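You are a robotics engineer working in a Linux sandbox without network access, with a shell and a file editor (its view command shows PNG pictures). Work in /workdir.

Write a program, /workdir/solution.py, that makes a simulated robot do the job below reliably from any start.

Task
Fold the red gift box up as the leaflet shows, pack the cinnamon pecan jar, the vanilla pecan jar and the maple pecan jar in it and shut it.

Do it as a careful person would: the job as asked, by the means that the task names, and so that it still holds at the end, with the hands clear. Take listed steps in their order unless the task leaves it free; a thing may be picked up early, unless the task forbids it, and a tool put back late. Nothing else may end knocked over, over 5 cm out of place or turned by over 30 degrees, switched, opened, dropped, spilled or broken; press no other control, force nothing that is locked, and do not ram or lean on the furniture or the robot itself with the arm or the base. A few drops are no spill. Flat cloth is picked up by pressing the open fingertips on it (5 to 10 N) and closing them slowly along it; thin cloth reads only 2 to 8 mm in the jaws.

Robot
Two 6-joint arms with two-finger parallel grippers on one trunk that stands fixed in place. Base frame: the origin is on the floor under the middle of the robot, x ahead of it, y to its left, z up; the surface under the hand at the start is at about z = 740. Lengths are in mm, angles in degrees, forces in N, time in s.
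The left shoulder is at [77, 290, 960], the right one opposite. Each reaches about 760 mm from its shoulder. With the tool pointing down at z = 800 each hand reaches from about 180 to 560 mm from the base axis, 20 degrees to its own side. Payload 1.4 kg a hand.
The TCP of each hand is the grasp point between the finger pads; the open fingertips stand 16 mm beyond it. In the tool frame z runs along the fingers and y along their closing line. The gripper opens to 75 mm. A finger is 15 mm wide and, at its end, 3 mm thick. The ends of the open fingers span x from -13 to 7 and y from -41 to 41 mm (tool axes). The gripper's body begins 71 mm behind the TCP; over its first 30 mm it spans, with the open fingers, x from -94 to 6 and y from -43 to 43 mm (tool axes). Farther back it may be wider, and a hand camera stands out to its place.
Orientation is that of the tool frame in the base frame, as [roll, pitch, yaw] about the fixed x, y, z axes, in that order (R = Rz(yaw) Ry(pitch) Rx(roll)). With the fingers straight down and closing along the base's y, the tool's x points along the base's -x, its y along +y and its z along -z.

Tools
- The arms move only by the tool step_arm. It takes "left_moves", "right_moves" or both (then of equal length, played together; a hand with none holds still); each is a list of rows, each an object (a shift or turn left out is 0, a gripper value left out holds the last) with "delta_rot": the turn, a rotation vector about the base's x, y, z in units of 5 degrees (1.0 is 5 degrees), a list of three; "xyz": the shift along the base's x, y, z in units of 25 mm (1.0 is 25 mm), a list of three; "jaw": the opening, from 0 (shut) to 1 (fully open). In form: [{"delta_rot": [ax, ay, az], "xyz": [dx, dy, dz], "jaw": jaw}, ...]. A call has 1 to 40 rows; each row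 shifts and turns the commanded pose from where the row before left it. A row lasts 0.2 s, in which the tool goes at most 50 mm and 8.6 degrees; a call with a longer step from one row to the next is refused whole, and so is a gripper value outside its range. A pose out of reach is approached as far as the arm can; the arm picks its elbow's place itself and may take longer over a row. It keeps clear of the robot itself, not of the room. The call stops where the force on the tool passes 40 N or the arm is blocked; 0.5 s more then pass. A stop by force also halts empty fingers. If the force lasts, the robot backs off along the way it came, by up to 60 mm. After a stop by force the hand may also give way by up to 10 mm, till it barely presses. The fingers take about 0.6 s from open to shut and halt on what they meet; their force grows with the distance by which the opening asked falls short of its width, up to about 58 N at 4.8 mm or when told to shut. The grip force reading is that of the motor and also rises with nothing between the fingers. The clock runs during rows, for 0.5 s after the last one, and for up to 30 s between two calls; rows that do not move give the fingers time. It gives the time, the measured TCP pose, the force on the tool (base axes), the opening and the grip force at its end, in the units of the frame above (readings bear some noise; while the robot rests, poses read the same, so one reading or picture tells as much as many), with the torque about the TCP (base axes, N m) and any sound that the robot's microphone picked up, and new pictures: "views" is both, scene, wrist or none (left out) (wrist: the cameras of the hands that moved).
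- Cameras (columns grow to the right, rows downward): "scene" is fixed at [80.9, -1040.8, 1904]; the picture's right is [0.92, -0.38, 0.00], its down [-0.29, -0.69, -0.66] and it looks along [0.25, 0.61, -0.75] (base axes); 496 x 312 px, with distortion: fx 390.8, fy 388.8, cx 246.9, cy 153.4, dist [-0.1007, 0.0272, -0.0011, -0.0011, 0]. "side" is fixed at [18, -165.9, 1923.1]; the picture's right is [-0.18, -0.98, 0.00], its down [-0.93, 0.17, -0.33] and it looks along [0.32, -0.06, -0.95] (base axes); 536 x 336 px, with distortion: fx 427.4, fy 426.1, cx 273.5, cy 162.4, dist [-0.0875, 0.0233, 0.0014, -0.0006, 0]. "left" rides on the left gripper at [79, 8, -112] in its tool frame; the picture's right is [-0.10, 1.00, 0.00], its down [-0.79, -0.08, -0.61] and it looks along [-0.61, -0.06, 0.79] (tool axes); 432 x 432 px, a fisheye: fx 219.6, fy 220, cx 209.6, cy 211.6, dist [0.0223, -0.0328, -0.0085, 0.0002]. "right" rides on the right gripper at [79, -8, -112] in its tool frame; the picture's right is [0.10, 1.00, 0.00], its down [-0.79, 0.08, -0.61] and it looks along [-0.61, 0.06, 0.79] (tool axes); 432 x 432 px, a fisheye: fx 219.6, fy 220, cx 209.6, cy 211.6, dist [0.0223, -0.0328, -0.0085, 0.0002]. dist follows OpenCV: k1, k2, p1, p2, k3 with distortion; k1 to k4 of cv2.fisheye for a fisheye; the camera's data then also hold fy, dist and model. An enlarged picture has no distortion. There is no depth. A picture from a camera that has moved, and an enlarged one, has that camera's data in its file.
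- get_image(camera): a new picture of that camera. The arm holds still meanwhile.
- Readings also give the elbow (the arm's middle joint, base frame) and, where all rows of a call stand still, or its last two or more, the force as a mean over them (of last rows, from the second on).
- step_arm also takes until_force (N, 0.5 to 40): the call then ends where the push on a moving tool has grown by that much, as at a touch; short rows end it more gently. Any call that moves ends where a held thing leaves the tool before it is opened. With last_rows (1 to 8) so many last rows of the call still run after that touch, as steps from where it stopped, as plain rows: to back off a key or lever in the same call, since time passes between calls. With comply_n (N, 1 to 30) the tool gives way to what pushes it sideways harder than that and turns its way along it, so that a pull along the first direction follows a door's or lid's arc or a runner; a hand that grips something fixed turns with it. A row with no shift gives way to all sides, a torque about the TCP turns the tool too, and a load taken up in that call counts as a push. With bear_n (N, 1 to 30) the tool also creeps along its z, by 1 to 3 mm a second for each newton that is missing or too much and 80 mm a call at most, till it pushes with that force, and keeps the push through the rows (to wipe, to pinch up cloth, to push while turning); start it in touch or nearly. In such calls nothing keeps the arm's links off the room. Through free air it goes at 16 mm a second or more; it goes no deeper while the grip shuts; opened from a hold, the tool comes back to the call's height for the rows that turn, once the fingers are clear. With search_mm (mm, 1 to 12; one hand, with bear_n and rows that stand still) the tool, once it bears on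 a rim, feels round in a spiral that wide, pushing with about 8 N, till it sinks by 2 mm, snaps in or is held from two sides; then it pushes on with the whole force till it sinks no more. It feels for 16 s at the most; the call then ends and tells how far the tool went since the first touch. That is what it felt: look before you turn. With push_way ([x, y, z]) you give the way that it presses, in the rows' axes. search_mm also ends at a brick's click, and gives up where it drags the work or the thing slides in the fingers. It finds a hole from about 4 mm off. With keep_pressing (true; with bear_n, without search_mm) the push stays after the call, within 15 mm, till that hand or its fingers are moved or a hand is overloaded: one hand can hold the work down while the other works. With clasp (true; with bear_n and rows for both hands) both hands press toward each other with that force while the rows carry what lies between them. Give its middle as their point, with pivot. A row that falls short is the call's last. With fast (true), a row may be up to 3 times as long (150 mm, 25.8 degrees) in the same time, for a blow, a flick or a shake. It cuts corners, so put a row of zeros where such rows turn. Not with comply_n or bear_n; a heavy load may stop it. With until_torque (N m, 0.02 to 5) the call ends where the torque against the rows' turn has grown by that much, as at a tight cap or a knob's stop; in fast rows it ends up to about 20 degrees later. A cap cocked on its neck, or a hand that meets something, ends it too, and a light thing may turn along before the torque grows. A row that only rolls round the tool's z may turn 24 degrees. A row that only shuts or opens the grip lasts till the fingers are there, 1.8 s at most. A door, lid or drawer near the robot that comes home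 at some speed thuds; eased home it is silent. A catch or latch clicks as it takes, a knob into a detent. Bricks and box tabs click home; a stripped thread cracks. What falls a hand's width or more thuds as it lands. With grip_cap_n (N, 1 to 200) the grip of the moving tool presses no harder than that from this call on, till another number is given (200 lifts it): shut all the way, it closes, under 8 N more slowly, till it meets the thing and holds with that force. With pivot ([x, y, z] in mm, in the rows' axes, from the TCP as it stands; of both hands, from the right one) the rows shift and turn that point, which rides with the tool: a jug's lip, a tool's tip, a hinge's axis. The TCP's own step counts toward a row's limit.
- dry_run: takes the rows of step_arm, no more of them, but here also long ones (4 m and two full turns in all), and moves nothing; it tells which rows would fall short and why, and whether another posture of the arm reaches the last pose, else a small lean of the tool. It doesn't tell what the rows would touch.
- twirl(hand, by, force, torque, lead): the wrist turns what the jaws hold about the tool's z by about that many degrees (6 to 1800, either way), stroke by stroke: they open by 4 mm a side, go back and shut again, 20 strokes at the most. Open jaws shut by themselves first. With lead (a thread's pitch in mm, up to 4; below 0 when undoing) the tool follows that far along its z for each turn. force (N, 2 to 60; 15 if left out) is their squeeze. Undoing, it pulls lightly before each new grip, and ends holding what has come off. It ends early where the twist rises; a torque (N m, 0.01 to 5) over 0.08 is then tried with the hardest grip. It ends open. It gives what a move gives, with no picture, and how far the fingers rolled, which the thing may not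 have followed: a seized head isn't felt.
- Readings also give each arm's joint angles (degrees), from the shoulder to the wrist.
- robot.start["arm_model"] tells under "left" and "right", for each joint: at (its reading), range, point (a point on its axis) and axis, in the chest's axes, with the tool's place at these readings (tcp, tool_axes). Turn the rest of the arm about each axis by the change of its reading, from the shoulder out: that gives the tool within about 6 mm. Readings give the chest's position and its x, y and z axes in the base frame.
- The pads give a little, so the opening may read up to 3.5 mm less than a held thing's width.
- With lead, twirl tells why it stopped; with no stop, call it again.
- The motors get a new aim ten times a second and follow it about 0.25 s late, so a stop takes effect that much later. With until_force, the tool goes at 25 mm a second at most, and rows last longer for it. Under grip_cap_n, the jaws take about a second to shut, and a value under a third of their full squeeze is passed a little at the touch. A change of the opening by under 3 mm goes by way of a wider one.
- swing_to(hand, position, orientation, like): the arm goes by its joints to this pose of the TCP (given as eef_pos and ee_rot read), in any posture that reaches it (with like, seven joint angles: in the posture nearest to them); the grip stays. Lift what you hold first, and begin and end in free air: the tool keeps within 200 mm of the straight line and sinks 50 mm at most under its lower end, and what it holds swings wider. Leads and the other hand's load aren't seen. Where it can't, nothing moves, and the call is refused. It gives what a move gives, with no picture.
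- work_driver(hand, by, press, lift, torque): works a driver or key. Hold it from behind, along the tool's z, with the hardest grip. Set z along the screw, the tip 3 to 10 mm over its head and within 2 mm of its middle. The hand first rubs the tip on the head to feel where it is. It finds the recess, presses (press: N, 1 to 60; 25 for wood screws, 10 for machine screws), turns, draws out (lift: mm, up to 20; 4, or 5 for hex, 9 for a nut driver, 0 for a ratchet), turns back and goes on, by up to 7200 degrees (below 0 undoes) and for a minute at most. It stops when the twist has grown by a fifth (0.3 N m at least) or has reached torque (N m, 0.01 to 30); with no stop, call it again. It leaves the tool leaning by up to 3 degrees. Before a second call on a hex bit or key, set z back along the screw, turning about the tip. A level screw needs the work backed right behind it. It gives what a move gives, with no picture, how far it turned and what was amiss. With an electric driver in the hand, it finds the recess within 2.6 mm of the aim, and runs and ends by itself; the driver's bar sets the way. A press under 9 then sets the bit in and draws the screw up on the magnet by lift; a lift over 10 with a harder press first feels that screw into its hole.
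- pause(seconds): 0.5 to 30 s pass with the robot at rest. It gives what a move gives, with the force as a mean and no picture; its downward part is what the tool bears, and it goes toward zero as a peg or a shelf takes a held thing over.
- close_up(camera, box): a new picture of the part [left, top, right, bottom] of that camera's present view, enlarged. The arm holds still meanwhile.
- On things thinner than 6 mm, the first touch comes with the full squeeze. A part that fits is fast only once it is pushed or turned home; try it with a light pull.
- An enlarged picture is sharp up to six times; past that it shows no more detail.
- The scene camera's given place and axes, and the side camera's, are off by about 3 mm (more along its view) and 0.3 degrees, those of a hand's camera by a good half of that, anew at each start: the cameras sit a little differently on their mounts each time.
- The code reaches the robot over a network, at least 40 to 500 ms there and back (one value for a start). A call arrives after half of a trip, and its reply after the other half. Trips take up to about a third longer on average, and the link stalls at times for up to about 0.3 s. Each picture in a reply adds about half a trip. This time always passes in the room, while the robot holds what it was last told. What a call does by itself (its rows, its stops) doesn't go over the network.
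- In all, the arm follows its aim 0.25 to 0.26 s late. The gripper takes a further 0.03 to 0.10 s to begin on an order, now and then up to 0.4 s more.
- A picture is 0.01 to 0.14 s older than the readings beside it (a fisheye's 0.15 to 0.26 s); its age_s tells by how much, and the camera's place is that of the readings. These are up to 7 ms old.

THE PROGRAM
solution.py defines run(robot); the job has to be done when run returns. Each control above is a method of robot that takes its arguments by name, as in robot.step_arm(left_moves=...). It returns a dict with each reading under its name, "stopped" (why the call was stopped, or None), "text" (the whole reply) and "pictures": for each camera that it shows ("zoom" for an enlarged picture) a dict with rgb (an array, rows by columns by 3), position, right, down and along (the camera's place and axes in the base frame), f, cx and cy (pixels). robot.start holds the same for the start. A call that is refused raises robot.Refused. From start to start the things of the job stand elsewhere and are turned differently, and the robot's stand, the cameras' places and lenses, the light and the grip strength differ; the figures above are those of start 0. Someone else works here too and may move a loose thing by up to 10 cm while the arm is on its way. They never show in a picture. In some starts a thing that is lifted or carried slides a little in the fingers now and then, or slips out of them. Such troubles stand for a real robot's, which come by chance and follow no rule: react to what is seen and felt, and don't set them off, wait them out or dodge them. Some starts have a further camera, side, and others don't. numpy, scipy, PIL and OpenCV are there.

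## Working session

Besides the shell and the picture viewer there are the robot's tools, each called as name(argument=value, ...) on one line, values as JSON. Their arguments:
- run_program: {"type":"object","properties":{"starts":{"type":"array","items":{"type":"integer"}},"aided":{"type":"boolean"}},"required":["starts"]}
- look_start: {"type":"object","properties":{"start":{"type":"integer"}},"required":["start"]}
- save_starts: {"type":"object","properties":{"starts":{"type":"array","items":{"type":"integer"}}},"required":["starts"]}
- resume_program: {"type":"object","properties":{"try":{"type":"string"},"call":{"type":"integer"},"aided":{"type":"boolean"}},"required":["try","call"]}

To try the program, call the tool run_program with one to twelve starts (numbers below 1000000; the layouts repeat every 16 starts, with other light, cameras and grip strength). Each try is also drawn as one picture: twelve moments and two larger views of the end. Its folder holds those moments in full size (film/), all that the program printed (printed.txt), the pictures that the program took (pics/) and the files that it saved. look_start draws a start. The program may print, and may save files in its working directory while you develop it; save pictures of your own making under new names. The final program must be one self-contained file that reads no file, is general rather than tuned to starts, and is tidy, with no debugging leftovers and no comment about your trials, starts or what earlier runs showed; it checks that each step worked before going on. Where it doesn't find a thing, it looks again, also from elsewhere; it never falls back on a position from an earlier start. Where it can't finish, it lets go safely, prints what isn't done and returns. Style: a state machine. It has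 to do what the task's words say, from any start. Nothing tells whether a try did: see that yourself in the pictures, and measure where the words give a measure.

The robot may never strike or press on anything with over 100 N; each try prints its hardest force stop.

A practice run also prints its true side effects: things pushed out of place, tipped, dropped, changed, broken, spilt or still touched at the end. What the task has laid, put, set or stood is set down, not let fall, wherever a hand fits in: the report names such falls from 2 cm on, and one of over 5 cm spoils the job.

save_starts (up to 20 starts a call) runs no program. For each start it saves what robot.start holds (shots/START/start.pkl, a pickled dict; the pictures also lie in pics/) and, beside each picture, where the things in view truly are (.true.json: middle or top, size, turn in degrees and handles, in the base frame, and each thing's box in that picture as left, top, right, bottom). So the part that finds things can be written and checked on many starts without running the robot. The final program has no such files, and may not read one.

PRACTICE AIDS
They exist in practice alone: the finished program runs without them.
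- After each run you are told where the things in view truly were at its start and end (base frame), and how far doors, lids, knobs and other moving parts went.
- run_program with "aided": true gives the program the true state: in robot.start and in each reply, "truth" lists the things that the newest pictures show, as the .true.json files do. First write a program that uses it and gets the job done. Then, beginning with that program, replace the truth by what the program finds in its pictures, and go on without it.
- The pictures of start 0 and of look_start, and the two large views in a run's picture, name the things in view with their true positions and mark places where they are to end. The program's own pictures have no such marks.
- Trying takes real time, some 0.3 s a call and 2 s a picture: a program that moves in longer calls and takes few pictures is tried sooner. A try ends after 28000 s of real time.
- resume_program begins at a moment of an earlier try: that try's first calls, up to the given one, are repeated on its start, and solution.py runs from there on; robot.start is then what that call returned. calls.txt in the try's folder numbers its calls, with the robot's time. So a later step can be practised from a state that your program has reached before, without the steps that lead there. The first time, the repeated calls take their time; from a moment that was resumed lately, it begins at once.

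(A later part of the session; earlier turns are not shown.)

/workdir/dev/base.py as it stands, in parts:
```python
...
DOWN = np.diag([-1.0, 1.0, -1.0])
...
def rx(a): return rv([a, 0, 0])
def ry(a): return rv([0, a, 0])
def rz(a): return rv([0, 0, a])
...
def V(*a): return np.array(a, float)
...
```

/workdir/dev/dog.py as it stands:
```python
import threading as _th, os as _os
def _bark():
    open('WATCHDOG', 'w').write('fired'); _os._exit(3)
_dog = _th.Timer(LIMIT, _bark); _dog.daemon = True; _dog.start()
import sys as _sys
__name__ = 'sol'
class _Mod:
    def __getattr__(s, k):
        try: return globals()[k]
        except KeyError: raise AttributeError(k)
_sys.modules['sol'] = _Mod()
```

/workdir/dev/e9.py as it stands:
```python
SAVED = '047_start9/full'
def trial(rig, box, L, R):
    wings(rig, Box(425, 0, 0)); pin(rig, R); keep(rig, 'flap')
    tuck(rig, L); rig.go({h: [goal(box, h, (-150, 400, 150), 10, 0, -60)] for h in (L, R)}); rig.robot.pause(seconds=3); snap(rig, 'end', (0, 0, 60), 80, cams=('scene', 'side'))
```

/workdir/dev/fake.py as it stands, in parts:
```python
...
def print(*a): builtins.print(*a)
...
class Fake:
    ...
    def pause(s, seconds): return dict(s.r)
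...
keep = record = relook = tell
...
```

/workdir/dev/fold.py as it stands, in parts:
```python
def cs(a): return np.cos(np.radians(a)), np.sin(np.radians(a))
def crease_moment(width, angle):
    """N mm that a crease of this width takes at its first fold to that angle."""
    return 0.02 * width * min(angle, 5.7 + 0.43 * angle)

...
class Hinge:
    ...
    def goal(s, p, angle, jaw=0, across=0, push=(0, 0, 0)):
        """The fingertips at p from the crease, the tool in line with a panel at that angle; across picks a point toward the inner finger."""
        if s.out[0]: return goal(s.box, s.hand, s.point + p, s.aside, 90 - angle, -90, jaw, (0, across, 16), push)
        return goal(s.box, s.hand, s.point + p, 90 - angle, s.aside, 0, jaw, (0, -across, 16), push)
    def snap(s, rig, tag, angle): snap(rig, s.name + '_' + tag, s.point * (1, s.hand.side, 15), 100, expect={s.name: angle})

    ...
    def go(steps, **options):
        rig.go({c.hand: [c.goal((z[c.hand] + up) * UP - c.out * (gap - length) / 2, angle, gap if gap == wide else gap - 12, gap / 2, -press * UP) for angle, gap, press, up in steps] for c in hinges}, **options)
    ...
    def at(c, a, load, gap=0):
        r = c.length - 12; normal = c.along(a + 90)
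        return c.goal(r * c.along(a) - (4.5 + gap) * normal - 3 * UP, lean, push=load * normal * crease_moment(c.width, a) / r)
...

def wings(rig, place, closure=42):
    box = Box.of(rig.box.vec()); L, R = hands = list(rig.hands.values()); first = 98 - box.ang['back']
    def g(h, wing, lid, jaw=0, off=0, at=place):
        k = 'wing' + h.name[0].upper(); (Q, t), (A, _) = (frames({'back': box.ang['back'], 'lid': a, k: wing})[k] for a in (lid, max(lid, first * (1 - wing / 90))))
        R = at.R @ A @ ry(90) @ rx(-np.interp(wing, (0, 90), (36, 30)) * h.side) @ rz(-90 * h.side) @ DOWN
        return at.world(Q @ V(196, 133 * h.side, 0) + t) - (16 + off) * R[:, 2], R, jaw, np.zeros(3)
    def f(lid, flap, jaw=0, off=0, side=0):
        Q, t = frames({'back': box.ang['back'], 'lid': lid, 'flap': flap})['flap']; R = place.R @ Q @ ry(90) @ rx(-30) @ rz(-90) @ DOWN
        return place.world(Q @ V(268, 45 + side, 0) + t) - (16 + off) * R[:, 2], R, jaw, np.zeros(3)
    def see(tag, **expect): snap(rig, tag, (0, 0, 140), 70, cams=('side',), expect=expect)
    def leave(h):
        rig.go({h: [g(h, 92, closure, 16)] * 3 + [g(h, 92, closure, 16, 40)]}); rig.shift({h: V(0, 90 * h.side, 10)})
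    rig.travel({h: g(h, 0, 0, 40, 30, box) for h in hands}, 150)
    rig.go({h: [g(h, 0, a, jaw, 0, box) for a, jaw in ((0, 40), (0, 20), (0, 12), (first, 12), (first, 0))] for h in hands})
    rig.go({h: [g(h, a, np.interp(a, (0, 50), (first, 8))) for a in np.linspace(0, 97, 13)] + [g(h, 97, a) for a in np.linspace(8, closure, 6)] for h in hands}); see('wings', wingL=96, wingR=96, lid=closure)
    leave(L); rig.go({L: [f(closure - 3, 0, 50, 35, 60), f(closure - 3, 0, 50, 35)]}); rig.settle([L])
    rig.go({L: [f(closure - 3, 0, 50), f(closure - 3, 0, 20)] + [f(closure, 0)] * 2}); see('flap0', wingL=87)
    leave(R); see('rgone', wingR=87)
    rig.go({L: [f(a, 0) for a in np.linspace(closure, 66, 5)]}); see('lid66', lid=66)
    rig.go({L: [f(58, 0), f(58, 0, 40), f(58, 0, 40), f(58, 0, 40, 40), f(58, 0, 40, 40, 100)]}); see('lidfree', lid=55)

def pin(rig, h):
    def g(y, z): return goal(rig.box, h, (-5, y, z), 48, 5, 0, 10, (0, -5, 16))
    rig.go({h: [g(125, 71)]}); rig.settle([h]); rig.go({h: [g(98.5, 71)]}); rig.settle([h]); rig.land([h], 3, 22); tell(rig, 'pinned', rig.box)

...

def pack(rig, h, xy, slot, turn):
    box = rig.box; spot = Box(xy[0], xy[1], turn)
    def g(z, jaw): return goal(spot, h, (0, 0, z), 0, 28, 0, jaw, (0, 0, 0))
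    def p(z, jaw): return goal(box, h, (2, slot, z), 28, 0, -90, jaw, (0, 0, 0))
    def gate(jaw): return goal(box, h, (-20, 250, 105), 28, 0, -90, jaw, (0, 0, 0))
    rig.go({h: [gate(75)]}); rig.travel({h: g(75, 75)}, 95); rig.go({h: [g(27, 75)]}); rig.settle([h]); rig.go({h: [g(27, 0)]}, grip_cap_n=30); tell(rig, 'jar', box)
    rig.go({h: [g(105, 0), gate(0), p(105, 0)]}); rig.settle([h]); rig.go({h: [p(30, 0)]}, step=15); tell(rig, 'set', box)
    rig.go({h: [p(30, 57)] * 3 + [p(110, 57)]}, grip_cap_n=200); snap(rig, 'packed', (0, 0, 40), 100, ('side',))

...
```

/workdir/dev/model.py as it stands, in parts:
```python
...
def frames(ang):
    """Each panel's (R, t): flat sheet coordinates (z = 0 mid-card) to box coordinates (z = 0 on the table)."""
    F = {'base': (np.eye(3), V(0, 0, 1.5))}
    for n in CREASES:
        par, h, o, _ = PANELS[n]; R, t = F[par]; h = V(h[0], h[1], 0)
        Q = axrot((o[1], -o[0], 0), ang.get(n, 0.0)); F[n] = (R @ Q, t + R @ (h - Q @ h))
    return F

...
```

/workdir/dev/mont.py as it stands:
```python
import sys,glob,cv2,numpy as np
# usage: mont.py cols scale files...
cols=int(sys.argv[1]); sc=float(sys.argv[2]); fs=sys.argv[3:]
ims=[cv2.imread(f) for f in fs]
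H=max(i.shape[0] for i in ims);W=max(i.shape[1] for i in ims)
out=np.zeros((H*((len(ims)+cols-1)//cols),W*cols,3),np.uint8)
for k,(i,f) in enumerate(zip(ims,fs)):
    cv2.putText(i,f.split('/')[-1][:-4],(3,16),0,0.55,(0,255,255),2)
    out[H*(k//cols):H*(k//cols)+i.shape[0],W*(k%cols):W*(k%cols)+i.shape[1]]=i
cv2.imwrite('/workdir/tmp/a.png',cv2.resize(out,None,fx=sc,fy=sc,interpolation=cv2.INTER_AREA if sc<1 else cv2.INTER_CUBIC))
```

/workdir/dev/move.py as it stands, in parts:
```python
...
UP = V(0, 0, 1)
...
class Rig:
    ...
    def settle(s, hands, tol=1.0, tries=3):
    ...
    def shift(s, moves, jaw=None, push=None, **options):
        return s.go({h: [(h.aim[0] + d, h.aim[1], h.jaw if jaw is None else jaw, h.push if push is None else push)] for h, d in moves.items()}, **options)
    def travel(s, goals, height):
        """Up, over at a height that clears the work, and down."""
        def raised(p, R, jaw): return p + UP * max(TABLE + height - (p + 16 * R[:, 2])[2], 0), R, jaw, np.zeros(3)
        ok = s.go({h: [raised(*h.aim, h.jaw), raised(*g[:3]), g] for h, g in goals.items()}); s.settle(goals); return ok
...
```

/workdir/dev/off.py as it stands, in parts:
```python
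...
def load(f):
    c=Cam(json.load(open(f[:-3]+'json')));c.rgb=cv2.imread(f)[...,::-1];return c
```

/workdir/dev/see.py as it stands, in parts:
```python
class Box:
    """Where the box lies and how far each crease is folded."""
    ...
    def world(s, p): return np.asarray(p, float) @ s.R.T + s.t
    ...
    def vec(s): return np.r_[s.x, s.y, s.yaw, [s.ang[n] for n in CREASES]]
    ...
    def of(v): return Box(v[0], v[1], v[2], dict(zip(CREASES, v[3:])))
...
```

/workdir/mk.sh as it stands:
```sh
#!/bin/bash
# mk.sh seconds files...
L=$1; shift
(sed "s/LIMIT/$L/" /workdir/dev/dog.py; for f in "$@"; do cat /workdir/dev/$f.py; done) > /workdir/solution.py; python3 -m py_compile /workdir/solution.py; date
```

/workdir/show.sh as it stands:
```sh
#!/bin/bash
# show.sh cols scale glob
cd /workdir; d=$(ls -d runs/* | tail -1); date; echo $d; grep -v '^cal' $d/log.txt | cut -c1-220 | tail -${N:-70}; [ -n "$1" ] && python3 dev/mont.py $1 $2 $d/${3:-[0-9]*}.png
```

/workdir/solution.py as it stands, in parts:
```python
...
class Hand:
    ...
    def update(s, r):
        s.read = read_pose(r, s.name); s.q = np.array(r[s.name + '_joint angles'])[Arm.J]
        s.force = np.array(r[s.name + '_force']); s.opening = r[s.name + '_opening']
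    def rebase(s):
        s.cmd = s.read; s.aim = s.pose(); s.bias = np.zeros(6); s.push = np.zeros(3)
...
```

View /workdir/tmp/a.png

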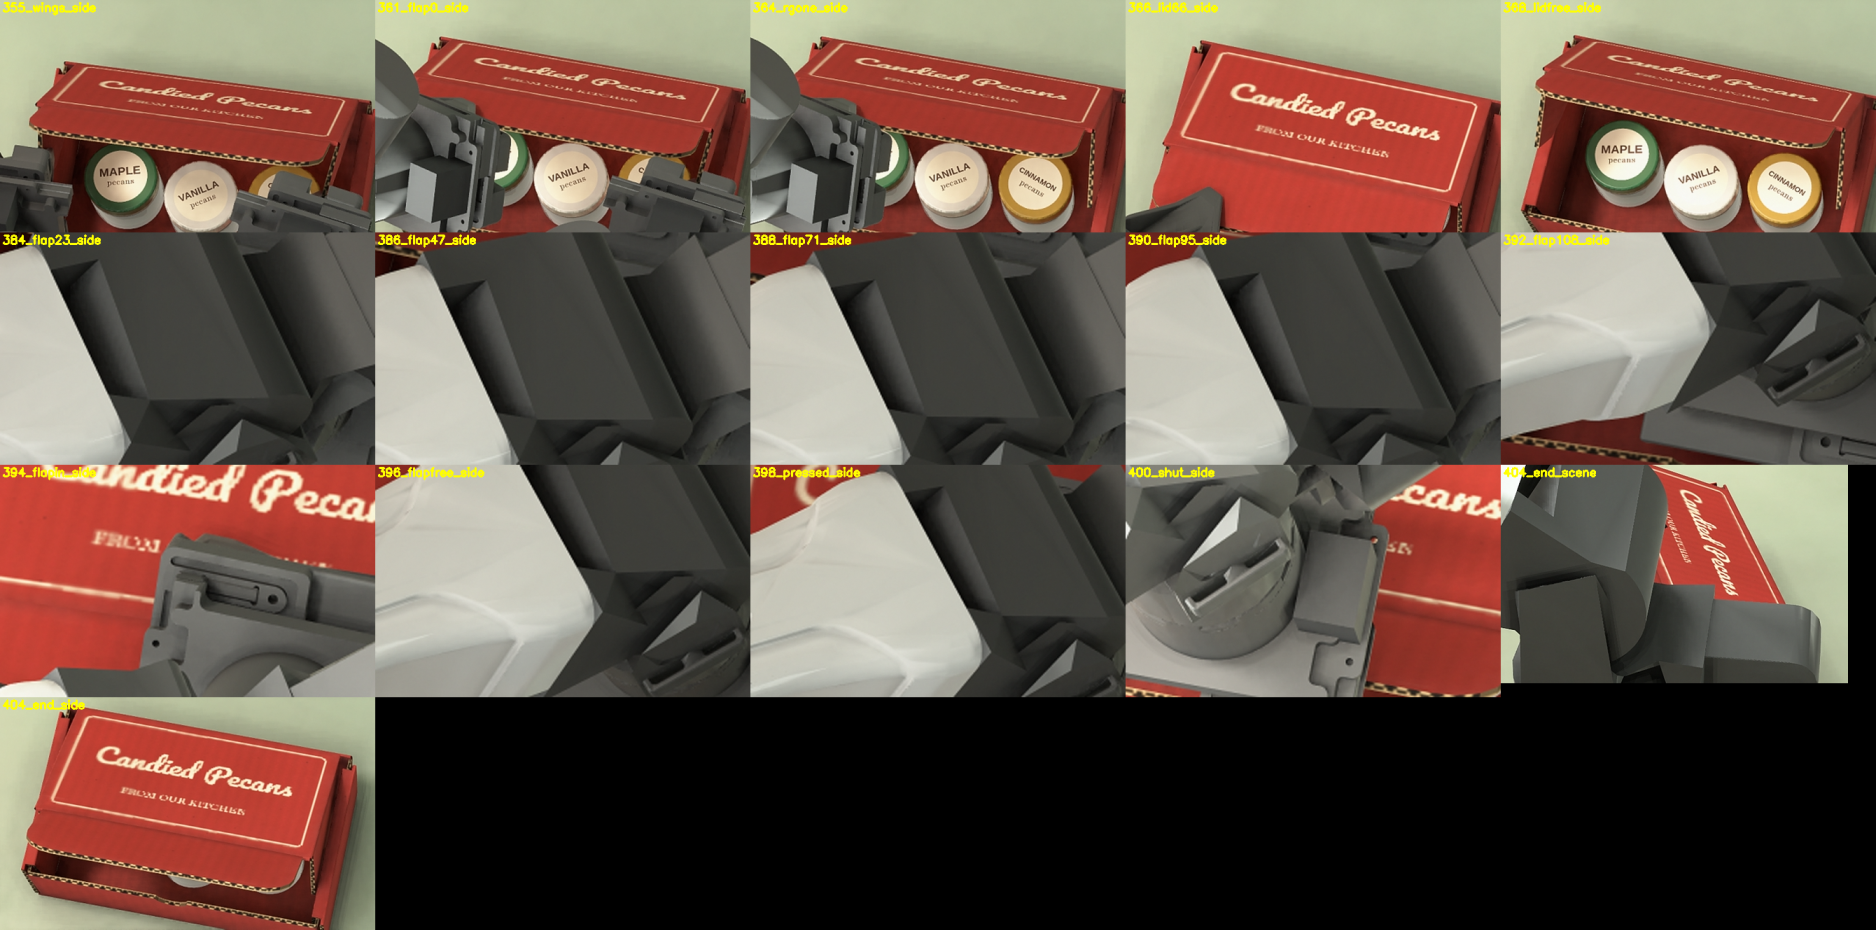

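View /workdir/runs/051_start9/film.png

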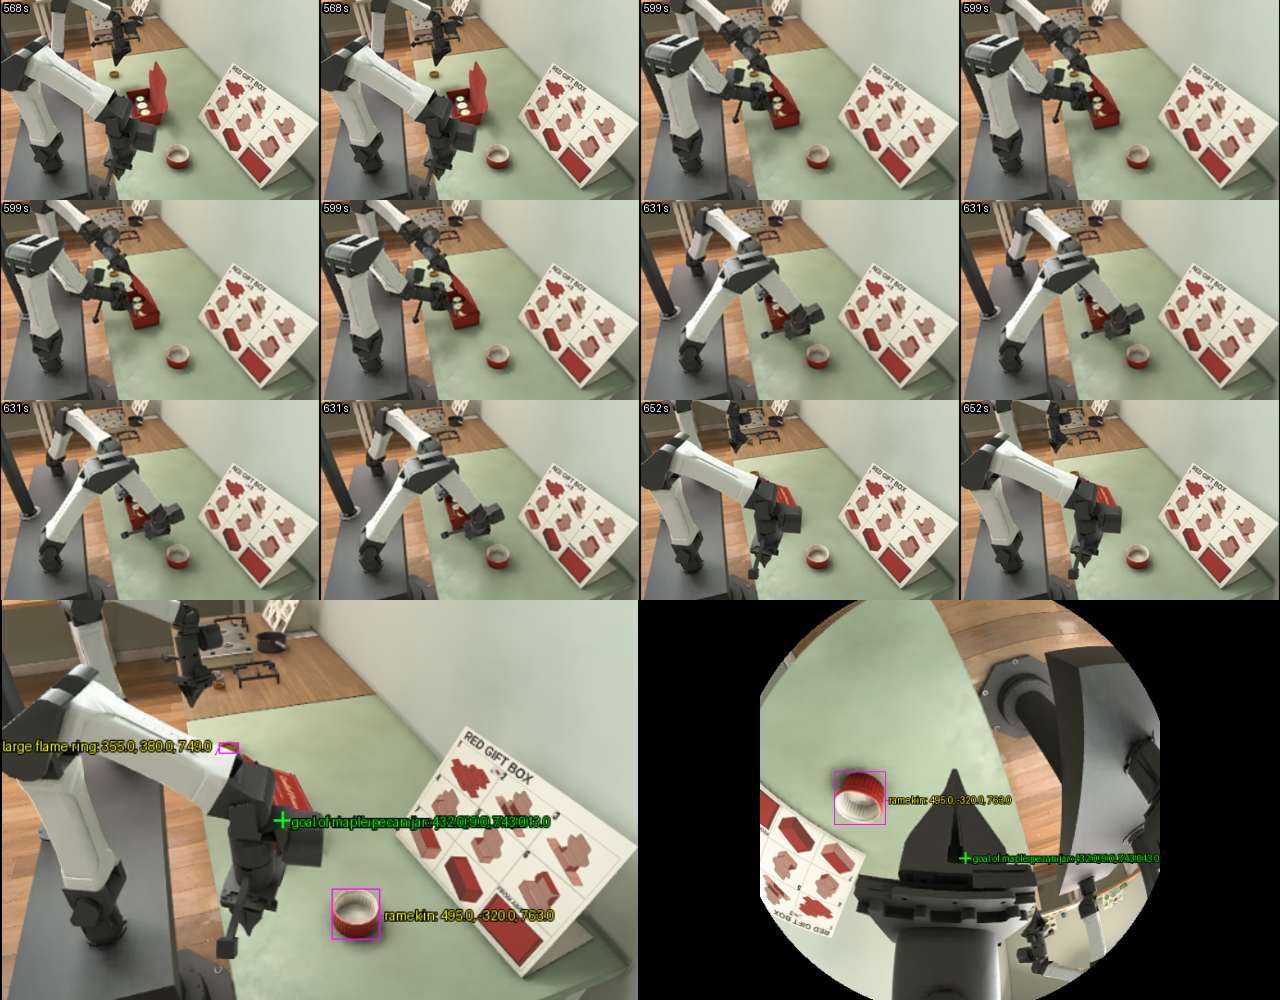

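```bash
cd /workdir && python3 - <<'E'
import re
s=open('dev/fold.py').read()
a=s.index('def wings('); b=s.index('def pack(')
new='''def wings(rig, place, closure=44):
    box = Box.of(rig.box.vec()); L, R = hands = list(rig.hands.values()); first = 98 - box.ang['back']
    def g(h, wing, lid, jaw=0, off=0, at=place):
        k = 'wing' + h.name[0].upper(); (Q, t), (A, _) = (frames({'back': box.ang['back'], 'lid': a, k: wing})[k] for a in (lid, max(lid, first * (1 - wing / 90))))
        R = at.R @ A @ ry(90) @ rx(-np.interp(wing, (0, 90), (36, 30)) * h.side) @ rz(-90 * h.side) @ DOWN
        return at.world(Q @ V(196, 133 * h.side, 0) + t) - (16 + off) * R[:, 2], R, jaw, np.zeros(3)
    def see(tag, **expect): snap(rig, tag, (0, 0, 140), 70, cams=('side',), expect=expect)
    def leave(h):
        rig.go({h: [g(h, 92, closure, 16)] * 3 + [g(h, 92, closure, 16, 40)]}); rig.shift({h: V(0, 90 * h.side, 10)})
    rig.travel({h: g(h, 0, 0, 40, 30, box) for h in hands}, 150)
    rig.go({h: [g(h, 0, a, jaw, 0, box) for a, jaw in ((0, 40), (0, 20), (0, 12), (first, 12), (first, 0))] for h in hands})
    rig.go({h: [g(h, a, np.interp(a, (0, 50), (first, 8))) for a in np.linspace(0, 97, 13)] + [g(h, 97, a) for a in np.linspace(8, closure, 6)] for h in hands}); see('wings', wingL=96, wingR=96, lid=closure)
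    leave(L); see('lgone', lid=closure - 5); tuck(rig, L, lambda: leave(R))

def tuck(rig, h, between):
    box = Box.of(rig.box.vec()); lid0 = box.ang['lid']
    def spots(lid, flap, off=0):
        F = frames({'back': box.ang['back'], 'lid': lid, 'flap': flap})
        return F['flap'][0] @ V(272, 15, -1.5 - off) + F['flap'][1], F['lid'][0] @ V(191, 15, -1.5) + F['lid'][1]
    def g(lid, flap, off=0):
        B, A = spots(lid, flap, off + 3 * (lid + flap < 90)); w = min(np.linalg.norm(A - B), 70)
        back = max(np.degrees(np.arctan2((A - B)[2], (A - B)[0])), 0)
        c, s = cs(180 - box.ang['back'] - lid - flap); load = crease_moment(175, flap) / 50 * np.interp(flap, (95, 106), (1, 0))
        return goal(box, h, B, 0, back, -90, w, (0, -w / 2, 16), -load * V(s, 0, c))
    def press(lid, jaw, force): return goal(box, h, spots(lid, 90)[1], 0, 5, -90, jaw, (0, jaw / 2, 16), -force * UP)
    def see(tag, lid, flap): snap(rig, tag, cams=(), wrists=('left',), expect=dict(lid=lid, flap=flap))
    p, R, jaw, push = g(lid0, 0, 15); rig.go({h: [(p + box.R @ V(0, 150 * h.side, 0), R, jaw, push), (p, R, jaw, push)]}); rig.settle([h]); see('ready', lid0, 0)
    for k in range(4):
        rig.go({h: [g(lid0 + min(f / 10, 3), f) for f in np.linspace(24 * k, 24 * k + 23, 4)[1:]]}); see('flap%d' % (24 * k + 23), lid0, 24 * k + 23)
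    rig.go({h: [g(lid0 + 3, f) for f in (100, 106, 112, 112)]}); rig.settle([h]); see('flap112', lid0, 112)
    between(); see('rgone', lid0, 112); keep(rig, 'pinched')
    rig.go({h: [g(a, 112) for a in np.linspace(lid0 + 3, 60, 4)]}); see('lid60', 60, 112)
    rig.go({h: [g(a, 112) for a in np.linspace(60, 77, 4)]}); see('flapin', 77, 112)
    rig.go({h: [press(77, 75, 2)] * 2}); see('flapfree', 75, 95)
    rig.go({h: [press(a, 75, 4) for a in (82, 87, 92, 97)]}); see('pressed', 90, 90)
    rig.shift({h: V(0, 0, 80)}, push=0 * UP); see('shut', 90, 90)

'''
open('dev/fold.py','w').write(s[:a]+new+s[b:])
open('dev/e9.py','w').write('''SAVED = '047_start9/full'
def trial(rig, box, L, R):
    wings(rig, Box(425, 0, 0)); rig.go({h: [goal(box, h, (-170, 420, 130), 10, 0, -60)] for h in (L, R)}); rig.robot.pause(seconds=3); snap(rig, 'end', (0, 0, 60), 80, cams=('scene', 'side')); snap(rig, 'end', (-30, 0, 60), 30, cams=('side',))
''')
E
cat dev/e10.py; cat dev/fake.py
```

```text
SAVED = None
def trial(rig, box, L, R):
    box.ang.update({k: 90 for k in CREASES}); box.ang.update(lid=0, flap=0, wingL=0, wingR=0, back=83)
    rig.go({h: [goal(box, h, (-80, 230, 130), 0, 10)] for h in (L, R)})
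    wings(rig, Box(425, 0, 0)); pin(rig, R)
    tuck(rig, L)
# offline kinematic check: python3 dev/fake.py [x y yaw]  (runs solution.py with a fake robot)
import sys, pickle, os
os.chdir('/workdir/tmp'); FAKE = True
exec(open('/workdir/solution.py').read())
from scipy.spatial import cKDTree
import builtins
def print(*a): builtins.print(*a)
def _box(lo, hi, g=9):
    ax = [np.linspace(a, b, max(2, int((b - a) / g) + 1)) for a, b in zip(lo, hi)]; P = np.stack(np.meshgrid(*ax), -1).reshape(-1, 3)
    return P[((P == lo) | (P == hi)).any(1)]
OUT = np.array([(6.5,16),(-7,16),(-38.5,-21),(-54.5,-37),(-70.5,-46),(-91.5,-52),(-91.5,-62),(6.5,-62)], float)
_f = np.concatenate([np.linspace(a, b, int(np.linalg.norm(b - a) / 3) + 2) for a, b in zip(OUT, np.roll(OUT, -1, 0))] + [np.array([(x, z) for x in range(-90, 6, 7) for z in range(-60, 16, 7) if cv2.pointPolygonTest(OUT.astype('f4'), (x, z), False) > 0])])
def cloud(name, w):
    t = np.interp(-_f[:, 1], (-16, 12, 54), (3, 8.5, 25)); sg = 1 if name == 'left' else -1
    parts = {'finger': np.concatenate([np.c_[_f[:, 0], s * (w / 2 + k * t), _f[:, 1]] for s in (1, -1) for k in (0, 1)]),
      'body': np.r_[_box(V(-94, -48, -85), V(6, 48, -62)), _box(V(-92, -w / 2 - 25, -72), V(6, w / 2 + 25, -60))],
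      'motor': np.array([(-44 + r * np.cos(a), r * np.sin(a), z) for z in range(-270, -80, 10) for r in [32 if z > -170 else 45] for a in np.arange(0, 6.28, .3)]),
      'camera': np.r_[np.linspace((-14, 0, -105), (80, 8 * sg, -118), 14), _box(V(72, 8 * sg - 14, -140), V(104, 8 * sg + 14, -106))]}
    return np.concatenate(list(parts.values())), np.concatenate([[k] * len(v) for k, v in parts.items()])
class Fake:
    Refused = RuntimeError
    def __init__(s):
        s.start = pickle.load(open('/workdir/shots/9/start.pkl', 'rb')); s.r = {k: v for k, v in s.start.items() if k not in ('pictures', 'truth')}; s.r['text'] = ''
        s.arm = {h: Arm(s.start['arm_model'][h], s.start['chest position']) for h in HANDS}; s.p = {h: read_pose(s.r, h) for h in HANDS}
        s.q = {h: s.arm[h].at.copy() for h in HANDS}; s.w = dict.fromkeys(HANDS, 75.); s.t = 0; s.box = None; s.worst = {}
    def note(s, k, d, what):
        if d < s.worst.get(k, (1e9,))[0]: s.worst[k] = (round(float(d)), what)
    def clouds(s):
        C = {}
        for h in HANDS:
            P, lab = cloud(h, s.w[h]); C[h] = (P @ s.p[h][1].T + s.p[h][0], lab, P)
        return C
    def check(s):
        C = s.clouds(); L = {}
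        for h in HANDS:
            P, lab, T = C[h]; m = T[:, 2] < -5; k = np.argmin(P[m, 2]); s.note('table', P[m, 2][k] - TABLE, h[0] + lab[m][k])
            d = np.hypot(np.maximum(P[:, 0] - 155, 0), np.maximum(np.abs(P[:, 2] - 812) - 23, 0)); s.note('beam', d.min(), h[0] + lab[d.argmin()])
            J = s.arm[h].fk(s.q[h])[2]; L[h] = np.r_[np.linspace(J[2], J[3], 12), np.linspace(J[3], J[4], 4)]
            m = np.minimum(s.q[h] - s.arm[h].range[:, 0], s.arm[h].range[:, 1] - s.q[h]); s.note('joint', m.min(), h[0] + str(m.argmin()))
        d, i = cKDTree(C['left'][0]).query(C['right'][0]); k = d.argmin(); s.note('hands', d[k], C['left'][1][i[k]] + '/' + C['right'][1][k])
        s.note('hands', cKDTree(L['left']).query(L['right'])[0].min() - 90, 'arms')
        for a, b in (HANDS, HANDS[::-1]): s.note('hands', cKDTree(C[a][0]).query(L[b])[0].min() - 45, 'hand/arm')
    def card(s, box, skip=()):
        pl = box.placed(); out = []
        for h, (P, lab, T) in s.clouds().items():
            for i, n in enumerate(PANELS):
                if n in skip: continue
                q = (P - pl[1][i]) @ pl[0][i]; poly = np.array(PANELS[n][3], 'f4'); near = np.flatnonzero((np.abs(q[:, 2]) < 9) & (q[:, :2] > poly.min(0) - 9).all(1) & (q[:, :2] < poly.max(0) + 9).all(1))
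                if not len(near): continue
                d = np.array([np.hypot(max(abs(q[k, 2]) - 1.5, 0), max(-cv2.pointPolygonTest(poly, (float(q[k, 0]), float(q[k, 1])), True), 0)) for k in near])
                if d.min() < 5: k = near[d < max(d.min() + .1, 2)]; out.append('%s:%s-%s %d z%d..%d' % (h[0], lab[near[d.argmin()]], n, d.min(), T[k, 2].min(), T[k, 2].max()))
        return out
    def step_arm(s, left_moves=None, right_moves=None, **kw):
        M = {h: m for h, m in zip(HANDS, (left_moves, right_moves)) if m}
        for k in range(len(left_moves or right_moves)):
            for h, m in M.items():
                r = m[k]; s.p[h] = s.p[h][0] + 25 * np.array(r['xyz']), rv(5 * np.array(r['delta_rot'])) @ s.p[h][1]; s.w[h] = 75 * r['jaw']
                s.q[h], miss = s.arm[h].ik(*s.p[h], s.q[h])
                if np.linalg.norm(r['xyz']) > 2 or np.linalg.norm(r['delta_rot']) > 1.72: print('ROW TOO LONG')
            s.check(); s.t += .2
        for h, (P, _, _) in s.clouds().items():
            s.r[h + '_eef_pos'] = s.p[h][0]; s.r[h + '_ee_rot'] = Rot.from_matrix(s.p[h][1]).as_euler('xyz', degrees=True); s.r[h + '_opening'] = s.w[h]
            s.r[h + '_joint angles'] = np.insert(s.q[h], 2, 0); s.r[h + '_force'] = [0, 0, max(0, 744 - P[:, 2].min()) * 12]
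        s.t += .8; s.r['time'] = s.t; return dict(s.r)
    def pause(s, seconds): return dict(s.r)
    def report(s, tag, box):
        lim = {'table': 6, 'beam': 25, 'joint': 8, 'hands': 25}
        print('%-14s t=%d' % (tag, s.t), ' '.join('%s=%d(%s)' % (k, *v) for k, v in s.worst.items() if v[0] < lim[k]), '|', ', '.join(s.card(box))); s.worst = {}
fake = Fake(); POSE = [float(a) for a in sys.argv[1:4]] or [388, 30, 8]
def begin(robot, saved=None):
    rig = Rig(robot); rig.box = Box(*POSE); robot.box = lambda: rig.box; robot.angles = lambda: rig.box.ang; robot.n = 0; return rig
def snap(rig, tag, *a, expect={}, **k): rig.box.ang.update(expect); fake.report(tag, rig.box)
def tell(*a, **k): pass
keep = record = relook = tell
Hand.STIFF = Hand.STIFF * 1e6
Rig.land = lambda s, hands, drop, force: s.shift({h: -drop * UP for h in hands})
run(fake)
```

```bash
cd /workdir && sed -i 's/; pin(rig, R)//; /tuck(rig, L)/d' dev/e10.py && ./mk.sh 600 base model see move exp fold e10 && python3 dev/fake.py 437 0 0 && ./mk.sh 600 base model see move exp fold e9
```

```text
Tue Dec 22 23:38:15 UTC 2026
wings          t=15  | l:finger-wingL 0 z13..16, r:finger-wingR 0 z13..16
lgone          t=18  | r:finger-wingR 0 z10..16
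TROUBLE the left hand cannot reach [473. 135. 960.   0.   0. -90.] [ 26.8  49.4  38.4  88.   90.  -63.2]
trouble        t=18  | r:finger-wingR 0 z10..16
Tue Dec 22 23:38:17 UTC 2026
```

```bash
cd /workdir && sed -i 's/(A - B)\[0\])), 0)/(A - B)[0])), np.interp(flap, (0, 100), (18, 4)))/' dev/fold.py && ./mk.sh 600 base model see move exp fold e10 && python3 dev/fake.py 437 0 0 && ./mk.sh 600 base model see move exp fold e9
```

```text
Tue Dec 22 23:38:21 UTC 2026
wings          t=15  | l:finger-wingL 0 z13..16, r:finger-wingR 0 z13..16
lgone          t=18  | r:finger-wingR 0 z10..16
ready          t=23  | r:finger-wingR 0 z10..16
flap23         t=24 hands=7(finger/body) | l:finger-flap 0 z2..16, r:finger-wingR 0 z10..16
flap47         t=25 hands=0(finger/body) | l:finger-flap 0 z9..16, r:finger-flap 0 z-37..-33, r:finger-wingR 0 z10..16
flap71         t=27 hands=0(finger/body) | l:finger-flap 0 z10..16, r:finger-flap 0 z-25..-16, r:finger-wingR 0 z10..16
flap95         t=28 hands=1(finger/body) | l:finger-lid 3 z16..16, l:finger-flap 0 z11..16, r:finger-flap 0 z-4..-1, r:finger-wingR 0 z10..16
flap112        t=30 hands=1(finger/finger) | l:finger-lid 0 z7..16, l:finger-flap 0 z13..16, r:finger-flap 3 z7..7, r:finger-wingR 0 z10..16
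rgone          t=33 hands=1(finger/finger) | l:finger-lid 0 z7..16, l:finger-flap 0 z13..16
lid60          t=35  | l:finger-lid 0 z13..16, l:finger-flap 0 z13..16
flapin         t=36  | l:finger-lid 0 z13..16, l:finger-flap 0 z13..16
flapfree       t=38  | l:finger-lid 0 z11..16
pressed        t=40  | l:finger-lid 0 z7..13
shut           t=41  | 
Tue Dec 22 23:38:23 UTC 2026
```

```bash
cd /workdir && python3 - <<'E'
s=open('dev/fold.py').read()
s=s.replace("rx(-np.interp(wing, (0, 90), (36, 30)) * h.side)","rx(-42 * h.side)").replace("V(196, 133 * h.side, 0)","V(180, 136 * h.side, 0)")
s=s.replace("V(272, 15,","V(272, 45,").replace("V(191, 15,","V(191, 45,").replace("goal(box, h, B, 0, back","goal(box, h, B, 15, back").replace("spots(lid, 90)[1], 0, 5","spots(lid, 90)[1], 15, 5")
open('dev/fold.py','w').write(s)
E
./mk.sh 600 base model see move exp fold e10 && python3 dev/fake.py 437 0 0 && ./mk.sh 600 base model see move exp fold e9
```

```text
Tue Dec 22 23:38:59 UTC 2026
wings          t=15 hands=22(arms) | l:finger-wingL 0 z2..16, r:finger-wingR 0 z2..16
TROUBLE the left hand cannot reach [364. 179. 847.   2. -79.   3.] [ 39.6  28.3 171.  -88.  130.   10.7]
trouble        t=17  | r:finger-wingR 0 z2..16
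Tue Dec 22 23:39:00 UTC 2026
```

```bash
cd /workdir && for x in 450 465; do sed -i -E "s/Box\([0-9]+, 0, 0\)/Box($x, 0, 0)/" dev/e10.py; ./mk.sh 600 base model see move exp fold e10 && python3 dev/fake.py 437 0 0; done; python3 - <<'E'
import pickle,numpy as np
s=pickle.load(open('/workdir/shots/9/start.pkl','rb')); m=s['arm_model']['left']
for k,v in m.items(): print(k,np.round(v,2).tolist() if not isinstance(v,str) else v)
E
```

```text
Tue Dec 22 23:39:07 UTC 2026
wings          t=15 hands=24(arms) | l:finger-wingL 0 z-25..16, r:finger-wingR 0 z-25..16
TROUBLE the left hand cannot reach [389. 179. 847.   2. -79.   3.] [ 35.3  28.6 166.3 -88.  125.9   9.3]
trouble        t=17  | l:finger-wingL 3 z16..16, r:finger-wingR 0 z-25..16
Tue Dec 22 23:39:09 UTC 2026
wings          t=15  | l:finger-flap 0 z-62..-48, l:finger-wingL 0 z-32..16, r:finger-flap 0 z-62..-48, r:finger-wingR 0 z-32..16
lgone          t=18 joint=0(l3) | r:finger-wingR 0 z-32..16
ready          t=23  | r:finger-wingR 0 z-32..16
flap23         t=24  | l:finger-flap 0 z-1..16, r:finger-flap 0 z-62..-48, r:finger-wingR 0 z-32..16
flap47         t=25  | l:finger-flap 0 z7..16, r:finger-flap 0 z-73..-42, r:finger-wingR 0 z-32..16
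flap71         t=27  | l:finger-flap 0 z10..16, r:finger-flap 0 z-62..-37, r:finger-wingR 0 z-32..16
flap95         t=28 hands=22(finger/body) | l:finger-lid 2 z16..16, l:finger-flap 0 z10..16, r:finger-flap 0 z-53..-29, r:finger-wingR 0 z-32..16
flap112        t=30 hands=16(finger/body) | l:finger-lid 0 z4..16, l:finger-flap 0 z13..16, r:finger-flap 0 z-39..-25, r:finger-wingR 0 z-32..16
rgone          t=33 joint=0(r3) hands=21(finger/body) | l:finger-lid 0 z4..16, l:finger-flap 0 z13..16
lid60          t=35 joint=0(r3) | l:finger-lid 0 z10..16, l:finger-flap 0 z13..16
flapin         t=36 joint=0(r3) | l:finger-front 4 z1..1, l:finger-lid 0 z10..16, l:finger-flap 0 z13..16
flapfree       t=38 joint=0(r3) | l:finger-lid 0 z10..16
pressed        t=40 joint=0(r3) | l:finger-lid 0 z4..13
shut           t=41 joint=0(r3) | 
at [-41.2, 24.35, 0.0, 81.31, 73.89, 90.47, -40.87]
range [[-148.0, 173.0], [-88.0, 118.0], [0.0, 0.0], [2.0, 175.0], [-88.0, 88.0], [2.0, 178.0], [-118.0, 118.0]]
point [[60.0, 300.0, -40.9], [75.1, 313.2, 0.0], [75.1, 313.2, 0.0], [157.0, 384.9, 240.5], [346.7, 550.9, 232.1], [376.8, 577.3, 158.4], [347.1, 551.7, 122.8]]
axis [[0.0, 0.0, -1.0], [-0.66, 0.75, 0.0], [0.0, 0.0, 0.0], [-0.66, 0.75, 0.0], [-0.66, 0.75, 0.0], [0.75, 0.66, 0.01], [-0.0, -0.01, 1.0]]Traceback (most recent call last):
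  File "<stdin>", line 3, in <module>
    return _wrapfunc(a, 'round', decimals=decimals, out=out)
    return _wrapit(obj, method, *args, **kwds)
    result = getattr(arr, method)(*args, **kwds)
numpy._core._exceptions._UFuncOutputCastingError: Cannot cast ufunc 'multiply' output from dtype('float64') to dtype('bool') with casting rule 'same_kind'
```

```bash
cd /workdir && python3 - <<'E'
s=open('dev/fold.py').read()
old=open('runs/051_start9/solution.py').read()
w=old[old.index('def wings('):old.index('def pin(')]
a=s.index('def wings('); b=s.index('def pack(')
new=w+'''def tuck(rig, h, between=None):
    box = Box.of(rig.box.vec()); lid0 = box.ang['lid']
    def spots(lid, flap, off=0):
        F = frames({'back': box.ang['back'], 'lid': lid, 'flap': flap})
        return F['flap'][0] @ V(275, 0, -1.5 - off) + F['flap'][1], F['lid'][0] @ V(188, 0, -1.5) + F['lid'][1]
    def g(lid, flap, off=0):
        B, A = spots(lid, flap, off + 3 * (lid + flap < 90)); w = min(np.linalg.norm(A - B), 54)
        back = max(np.degrees(np.arctan2((A - B)[2], (A - B)[0])), np.interp(flap, (0, 70), (14, 0)))
        c, s = cs(180 - box.ang['back'] - lid - flap); load = crease_moment(175, flap) / 50 * np.interp(flap, (80, 100), (1, 0))
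        return goal(box, h, B, 0, back, -90, w, (0, -w / 2, 16), -load * V(s, 0, c))
    def press(lid, jaw, force): return goal(box, h, spots(lid, 90)[1], 0, 5, -90, jaw, (0, jaw / 2, 16), -force * UP)
    def see(tag, lid, flap): snap(rig, tag, cams=(), wrists=('left',), expect=dict(lid=lid, flap=flap))
    p, R, jaw, push = g(lid0, 0, 15); rig.go({h: [(p + box.R @ V(0, 150 * h.side, 0), R, jaw, push), (p, R, jaw, push)]}); rig.settle([h]); see('ready', lid0, 0)
    for k in range(4):
        rig.go({h: [g(np.interp(f, (0, 15, 40, 90), (lid0, 50, 50, 46)), f) for f in np.linspace(24 * k, 24 * k + 23, 4)[1:]]}); see('flap%d' % (24 * k + 23), 50, 24 * k + 23)
    rig.go({h: [g(46, f) for f in (100, 106, 112, 112)]}); rig.settle([h]); see('flap112', 46, 112)
    if between: between(); see('rgone', 46, 112)
    keep(rig, 'pinched')
    rig.go({h: [g(a, 112) for a in np.linspace(46, 62, 4)]}); see('lid60', 62, 112)
    rig.go({h: [g(a, 112) for a in np.linspace(62, 77, 4)]}); see('flapin', 77, 112)
    rig.go({h: [press(77, 75, 2)] * 2}); see('flapfree', 75, 95)
    rig.go({h: [press(a, 75, 4) for a in (82, 87, 92, 97)]}); see('pressed', 90, 90)
    rig.shift({h: V(0, 0, 80)}, push=0 * UP); see('shut', 90, 90)

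'''
open('dev/fold.py','w').write(s[:a]+new+s[b:])
open('dev/e9.py','w').write('''SAVED = '051_start9/flap'
def trial(rig, box, L, R):
    R.rebase(); rig.shift({R: V(0, -60, 60)}); rig.go({R: [goal(box, R, (-170, 420, 130), 10, 0, -60)]}); box.ang.update(lid=35, flap=0)
    tuck(rig, L); rig.go({h: [goal(box, h, (-170, 420, 130), 10, 0, -60)] for h in (L, R)}); rig.robot.pause(seconds=3); snap(rig, 'end', (0, 0, 60), 80, cams=('scene', 'side')); snap(rig, 'end', (-30, 0, 60), 30, cams=('side',))
''')
E
echo "    box.ang.update(lid=35); tuck(rig, L)" >> dev/e10.py; sed -i -E "s/Box\([0-9]+, 0, 0\)/Box(425, 0, 0)/" dev/e10.py; ./mk.sh 600 base model see move exp fold e10 && python3 dev/fake.py 425 0 0 | tail -12 && ./mk.sh 600 base model see move exp fold e9
```

```text
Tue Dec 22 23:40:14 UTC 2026
wings          t=15  | l:finger-flap 2 z-48..-48, l:finger-wingL 0 z1..16, r:finger-flap 2 z-48..-48, r:finger-wingR 0 z1..16
flap0          t=24 hands=23(hand/arm) | l:finger-flap 0 z-12..16, r:finger-flap 2 z-48..-48, r:finger-wingR 0 z1..16
rgone          t=27  | l:finger-flap 0 z-12..16
lid66          t=29  | l:finger-flap 0 z-12..16
lidfree        t=31  | 
TROUBLE the left hand cannot reach [457.   0. 973.   0. -14. -90.] [ 44.   53.   31.3  83.9  99.7 -47.1]
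trouble        t=35 joint=5(l3) | 
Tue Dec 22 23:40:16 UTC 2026
```

resume_program(try="051_start9", call=380, aided=true)

```text
start 9: the program ran to its end; ended at 631 s after 5 calls; force stops 0; side effects: none; picture: runs/052_start9/film.png
truly, at the start (base frame, mm): red gift box middle [388.0, 30.0, 741.0], turned -82.0 degrees; cinnamon pecan jar middle [518.0, 240.0, 761.0], turned -59.0 degrees; red gift box inside top [392.0, 31.0, 743.0], turned -82.0 degrees; vanilla pecan jar middle [604.0, 217.0, 761.0], turned 11.0 degrees; maple pecan jar middle [361.0, -273.0, 761.0], turned -90.0 degrees; red gift box right front ear middle [319.0, -106.0, 741.0], turned to -0.0 degrees (shut 90.0, open 0.0); red gift box right outer wall middle [407.0, -104.0, 741.0], turned to -0.0 degrees (shut 90.0, open 0.0); red gift box front wall middle [300.0, 18.0, 741.0], turned to 0.0 degrees (shut 90.0, open 0.0); red gift box right wall top middle [412.0, -140.0, 741.0], turned to 0.0 degrees (shut 90.0, open 0.0); red gift box right inner wall middle [417.0, -175.0, 741.0], turned to 0.0 degrees (shut 90.0, open 0.0); red gift box right back ear middle [492.0, -81.0, 741.0], turned to 0.0 degrees (shut 90.0, open 0.0); large flame ring middle [355.0, 380.0, 749.0], turned -81.0 degrees; red gift box back wall middle [476.0, 43.0, 741.0], turned to -0.0 degrees (shut 90.0, open 0.0); red gift box left front ear middle [284.0, 142.0, 741.0], turned to -0.0 degrees (shut 90.0, open 0.0); red gift box left outer wall middle [369.0, 165.0, 741.0], turned to -0.0 degrees (shut 90.0, open 0.0); red gift box right lid wing middle [579.0, -60.0, 741.0], turned to 0.0 degrees (shut 90.0, open 0.0)
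truly, at the end (base frame, mm): red gift box middle [423.0, -4.0, 741.0], turned -90.0 degrees; cinnamon pecan jar middle [420.0, -57.0, 764.0], turned -111.0 degrees; red gift box inside top [427.0, -4.0, 743.0], turned -90.0 degrees; vanilla pecan jar middle [414.0, -3.0, 764.0], turned -59.0 degrees; maple pecan jar middle [420.0, 51.0, 764.0], turned -78.0 degrees; red gift box tuck flap middle [416.0, -4.0, 927.0], turned to 1.4 degrees (shut 90.0, open 0.0); red gift box lid middle [458.0, -4.0, 854.0], turned to 34.7 degrees (shut 90.0, open 0.0); red gift box right lid wing middle [437.0, -98.0, 842.0], turned to 86.0 degrees (shut 90.0, open 0.0); red gift box left lid wing middle [438.0, 89.0, 842.0], turned to 86.1 degrees (shut 90.0, open 0.0); red gift box right wall top middle [422.0, -104.0, 807.0], turned to 80.9 degrees (shut 90.0, open 0.0); red gift box back wall middle [482.0, -4.0, 774.0], turned to 84.7 degrees (shut 90.0, open 0.0); red gift box right back ear middle [456.0, -104.0, 775.0], turned to 89.5 degrees (shut 90.0, open 0.0); red gift box right inner wall middle [422.0, -100.0, 776.0], turned to 98.4 degrees (shut 90.0, open 0.0); red gift box right outer wall middle [422.0, -108.0, 774.0], turned to 89.6 degrees (shut 90.0, open 0.0); red gift box left wall top middle [423.0, 96.0, 807.0], turned to 79.1 degrees (shut 90.0, open 0.0); red gift box right front ear middle [389.0, -104.0, 774.0], turned to 89.5 degrees (shut 90.0, open 0.0)
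truly, parts that move: red gift box right front ear turns from 90 (shut) to 0 (open) degrees: -0 at the start, -0 to 89.5 on the way, 89.5 at the end; red gift box right outer wall turns from 90 (shut) to 0 (open) degrees: -0 at the start, -0 to 89.6 on the way, 89.6 at the end; red gift box front wall turns from 90 (shut) to 0 (open) degrees: 0 at the start, 0 to 87.4 on the way, 87.3 at the end; red gift box right wall top turns from 90 (shut) to 0 (open) degrees: 0 at the start, 0 to 81.2 on the way, 80.9 at the end; red gift box right inner wall turns from 90 (shut) to 0 (open) degrees: 0 at the start, 0 to 98.4 on the way, 98.4 at the end; red gift box right back ear turns from 90 (shut) to 0 (open) degrees: 0 at the start, 0 to 89.6 on the way, 89.5 at the end; red gift box back wall turns from 90 (shut) to 0 (open) degrees: -0 at the start, -0 to 84.7 on the way, 84.7 at the end; red gift box left front ear turns from 90 (shut) to 0 (open) degrees: -0 at the start, -0 to -0 on the way, -0 at the end
```

```bash
cd /workdir && ./show.sh 5 0.7 | sed 's/ \(bear\|fear\|inner\|outer\|top\)[LR]=[0-9]*//g'
```

```text
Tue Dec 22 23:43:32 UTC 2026
runs/052_start9
TROUBLE the left hand cannot reach [449.  -5. 971.   0. -14. -90.] [ 44.8  55.4  27.6  87.5  99.  -46.5]
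   trouble | l 60,-30,219 e 30,-30,3 F 4,-4,0 o53 | r -167,-423,123 e 3,-3,-7 F 1,0,0 o0
# 385 trouble t 630.2 box 423 -4 741 0 0 back=84 lid=34 wingL=86 wingR=86
KEEP trouble 385
```

View /workdir/tmp/a.png

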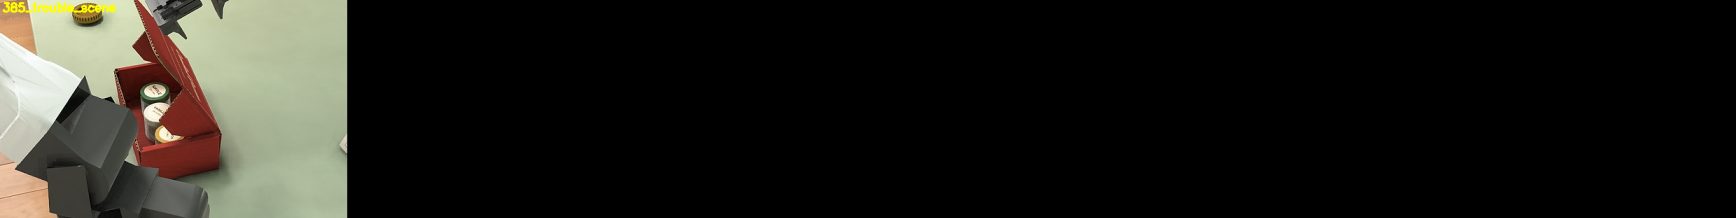

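```bash
cd /workdir && sed -i 's/goal(box, h, B, 0, back/goal(box, h, B, np.interp(flap, (0, 90), (28, 8)), back/; s/(0, 70), (14, 0)/(0, 70), (18, 2)/' dev/fold.py; ./mk.sh 600 base model see move exp fold e10 && python3 dev/fake.py 425 0 0 | tail -12 && ./mk.sh 600 base model see move exp fold e9
```

```text
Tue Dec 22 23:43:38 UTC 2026
lidfree        t=31  | 
ready          t=34  | 
flap23         t=36  | l:finger-flap 0 z13..16
flap47         t=37  | l:finger-flap 0 z13..16
flap71         t=38  | l:finger-lid 3 z16..16, l:finger-flap 2 z16..16
flap95         t=40  | l:finger-lid 2 z16..16, l:finger-flap 1 z16..16
flap112        t=42  | l:finger-lid 0 z13..16, l:finger-flap 0 z13..16
lid60          t=43  | l:finger-lid 0 z13..16, l:finger-flap 0 z13..16
flapin         t=45  | l:finger-front 4 z-1..-1, l:finger-lid 0 z13..16, l:finger-flap 0 z13..16
flapfree       t=47  | l:finger-lid 0 z11..16
pressed        t=48  | l:finger-lid 0 z7..13
shut           t=50  | 
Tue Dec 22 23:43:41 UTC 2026
```

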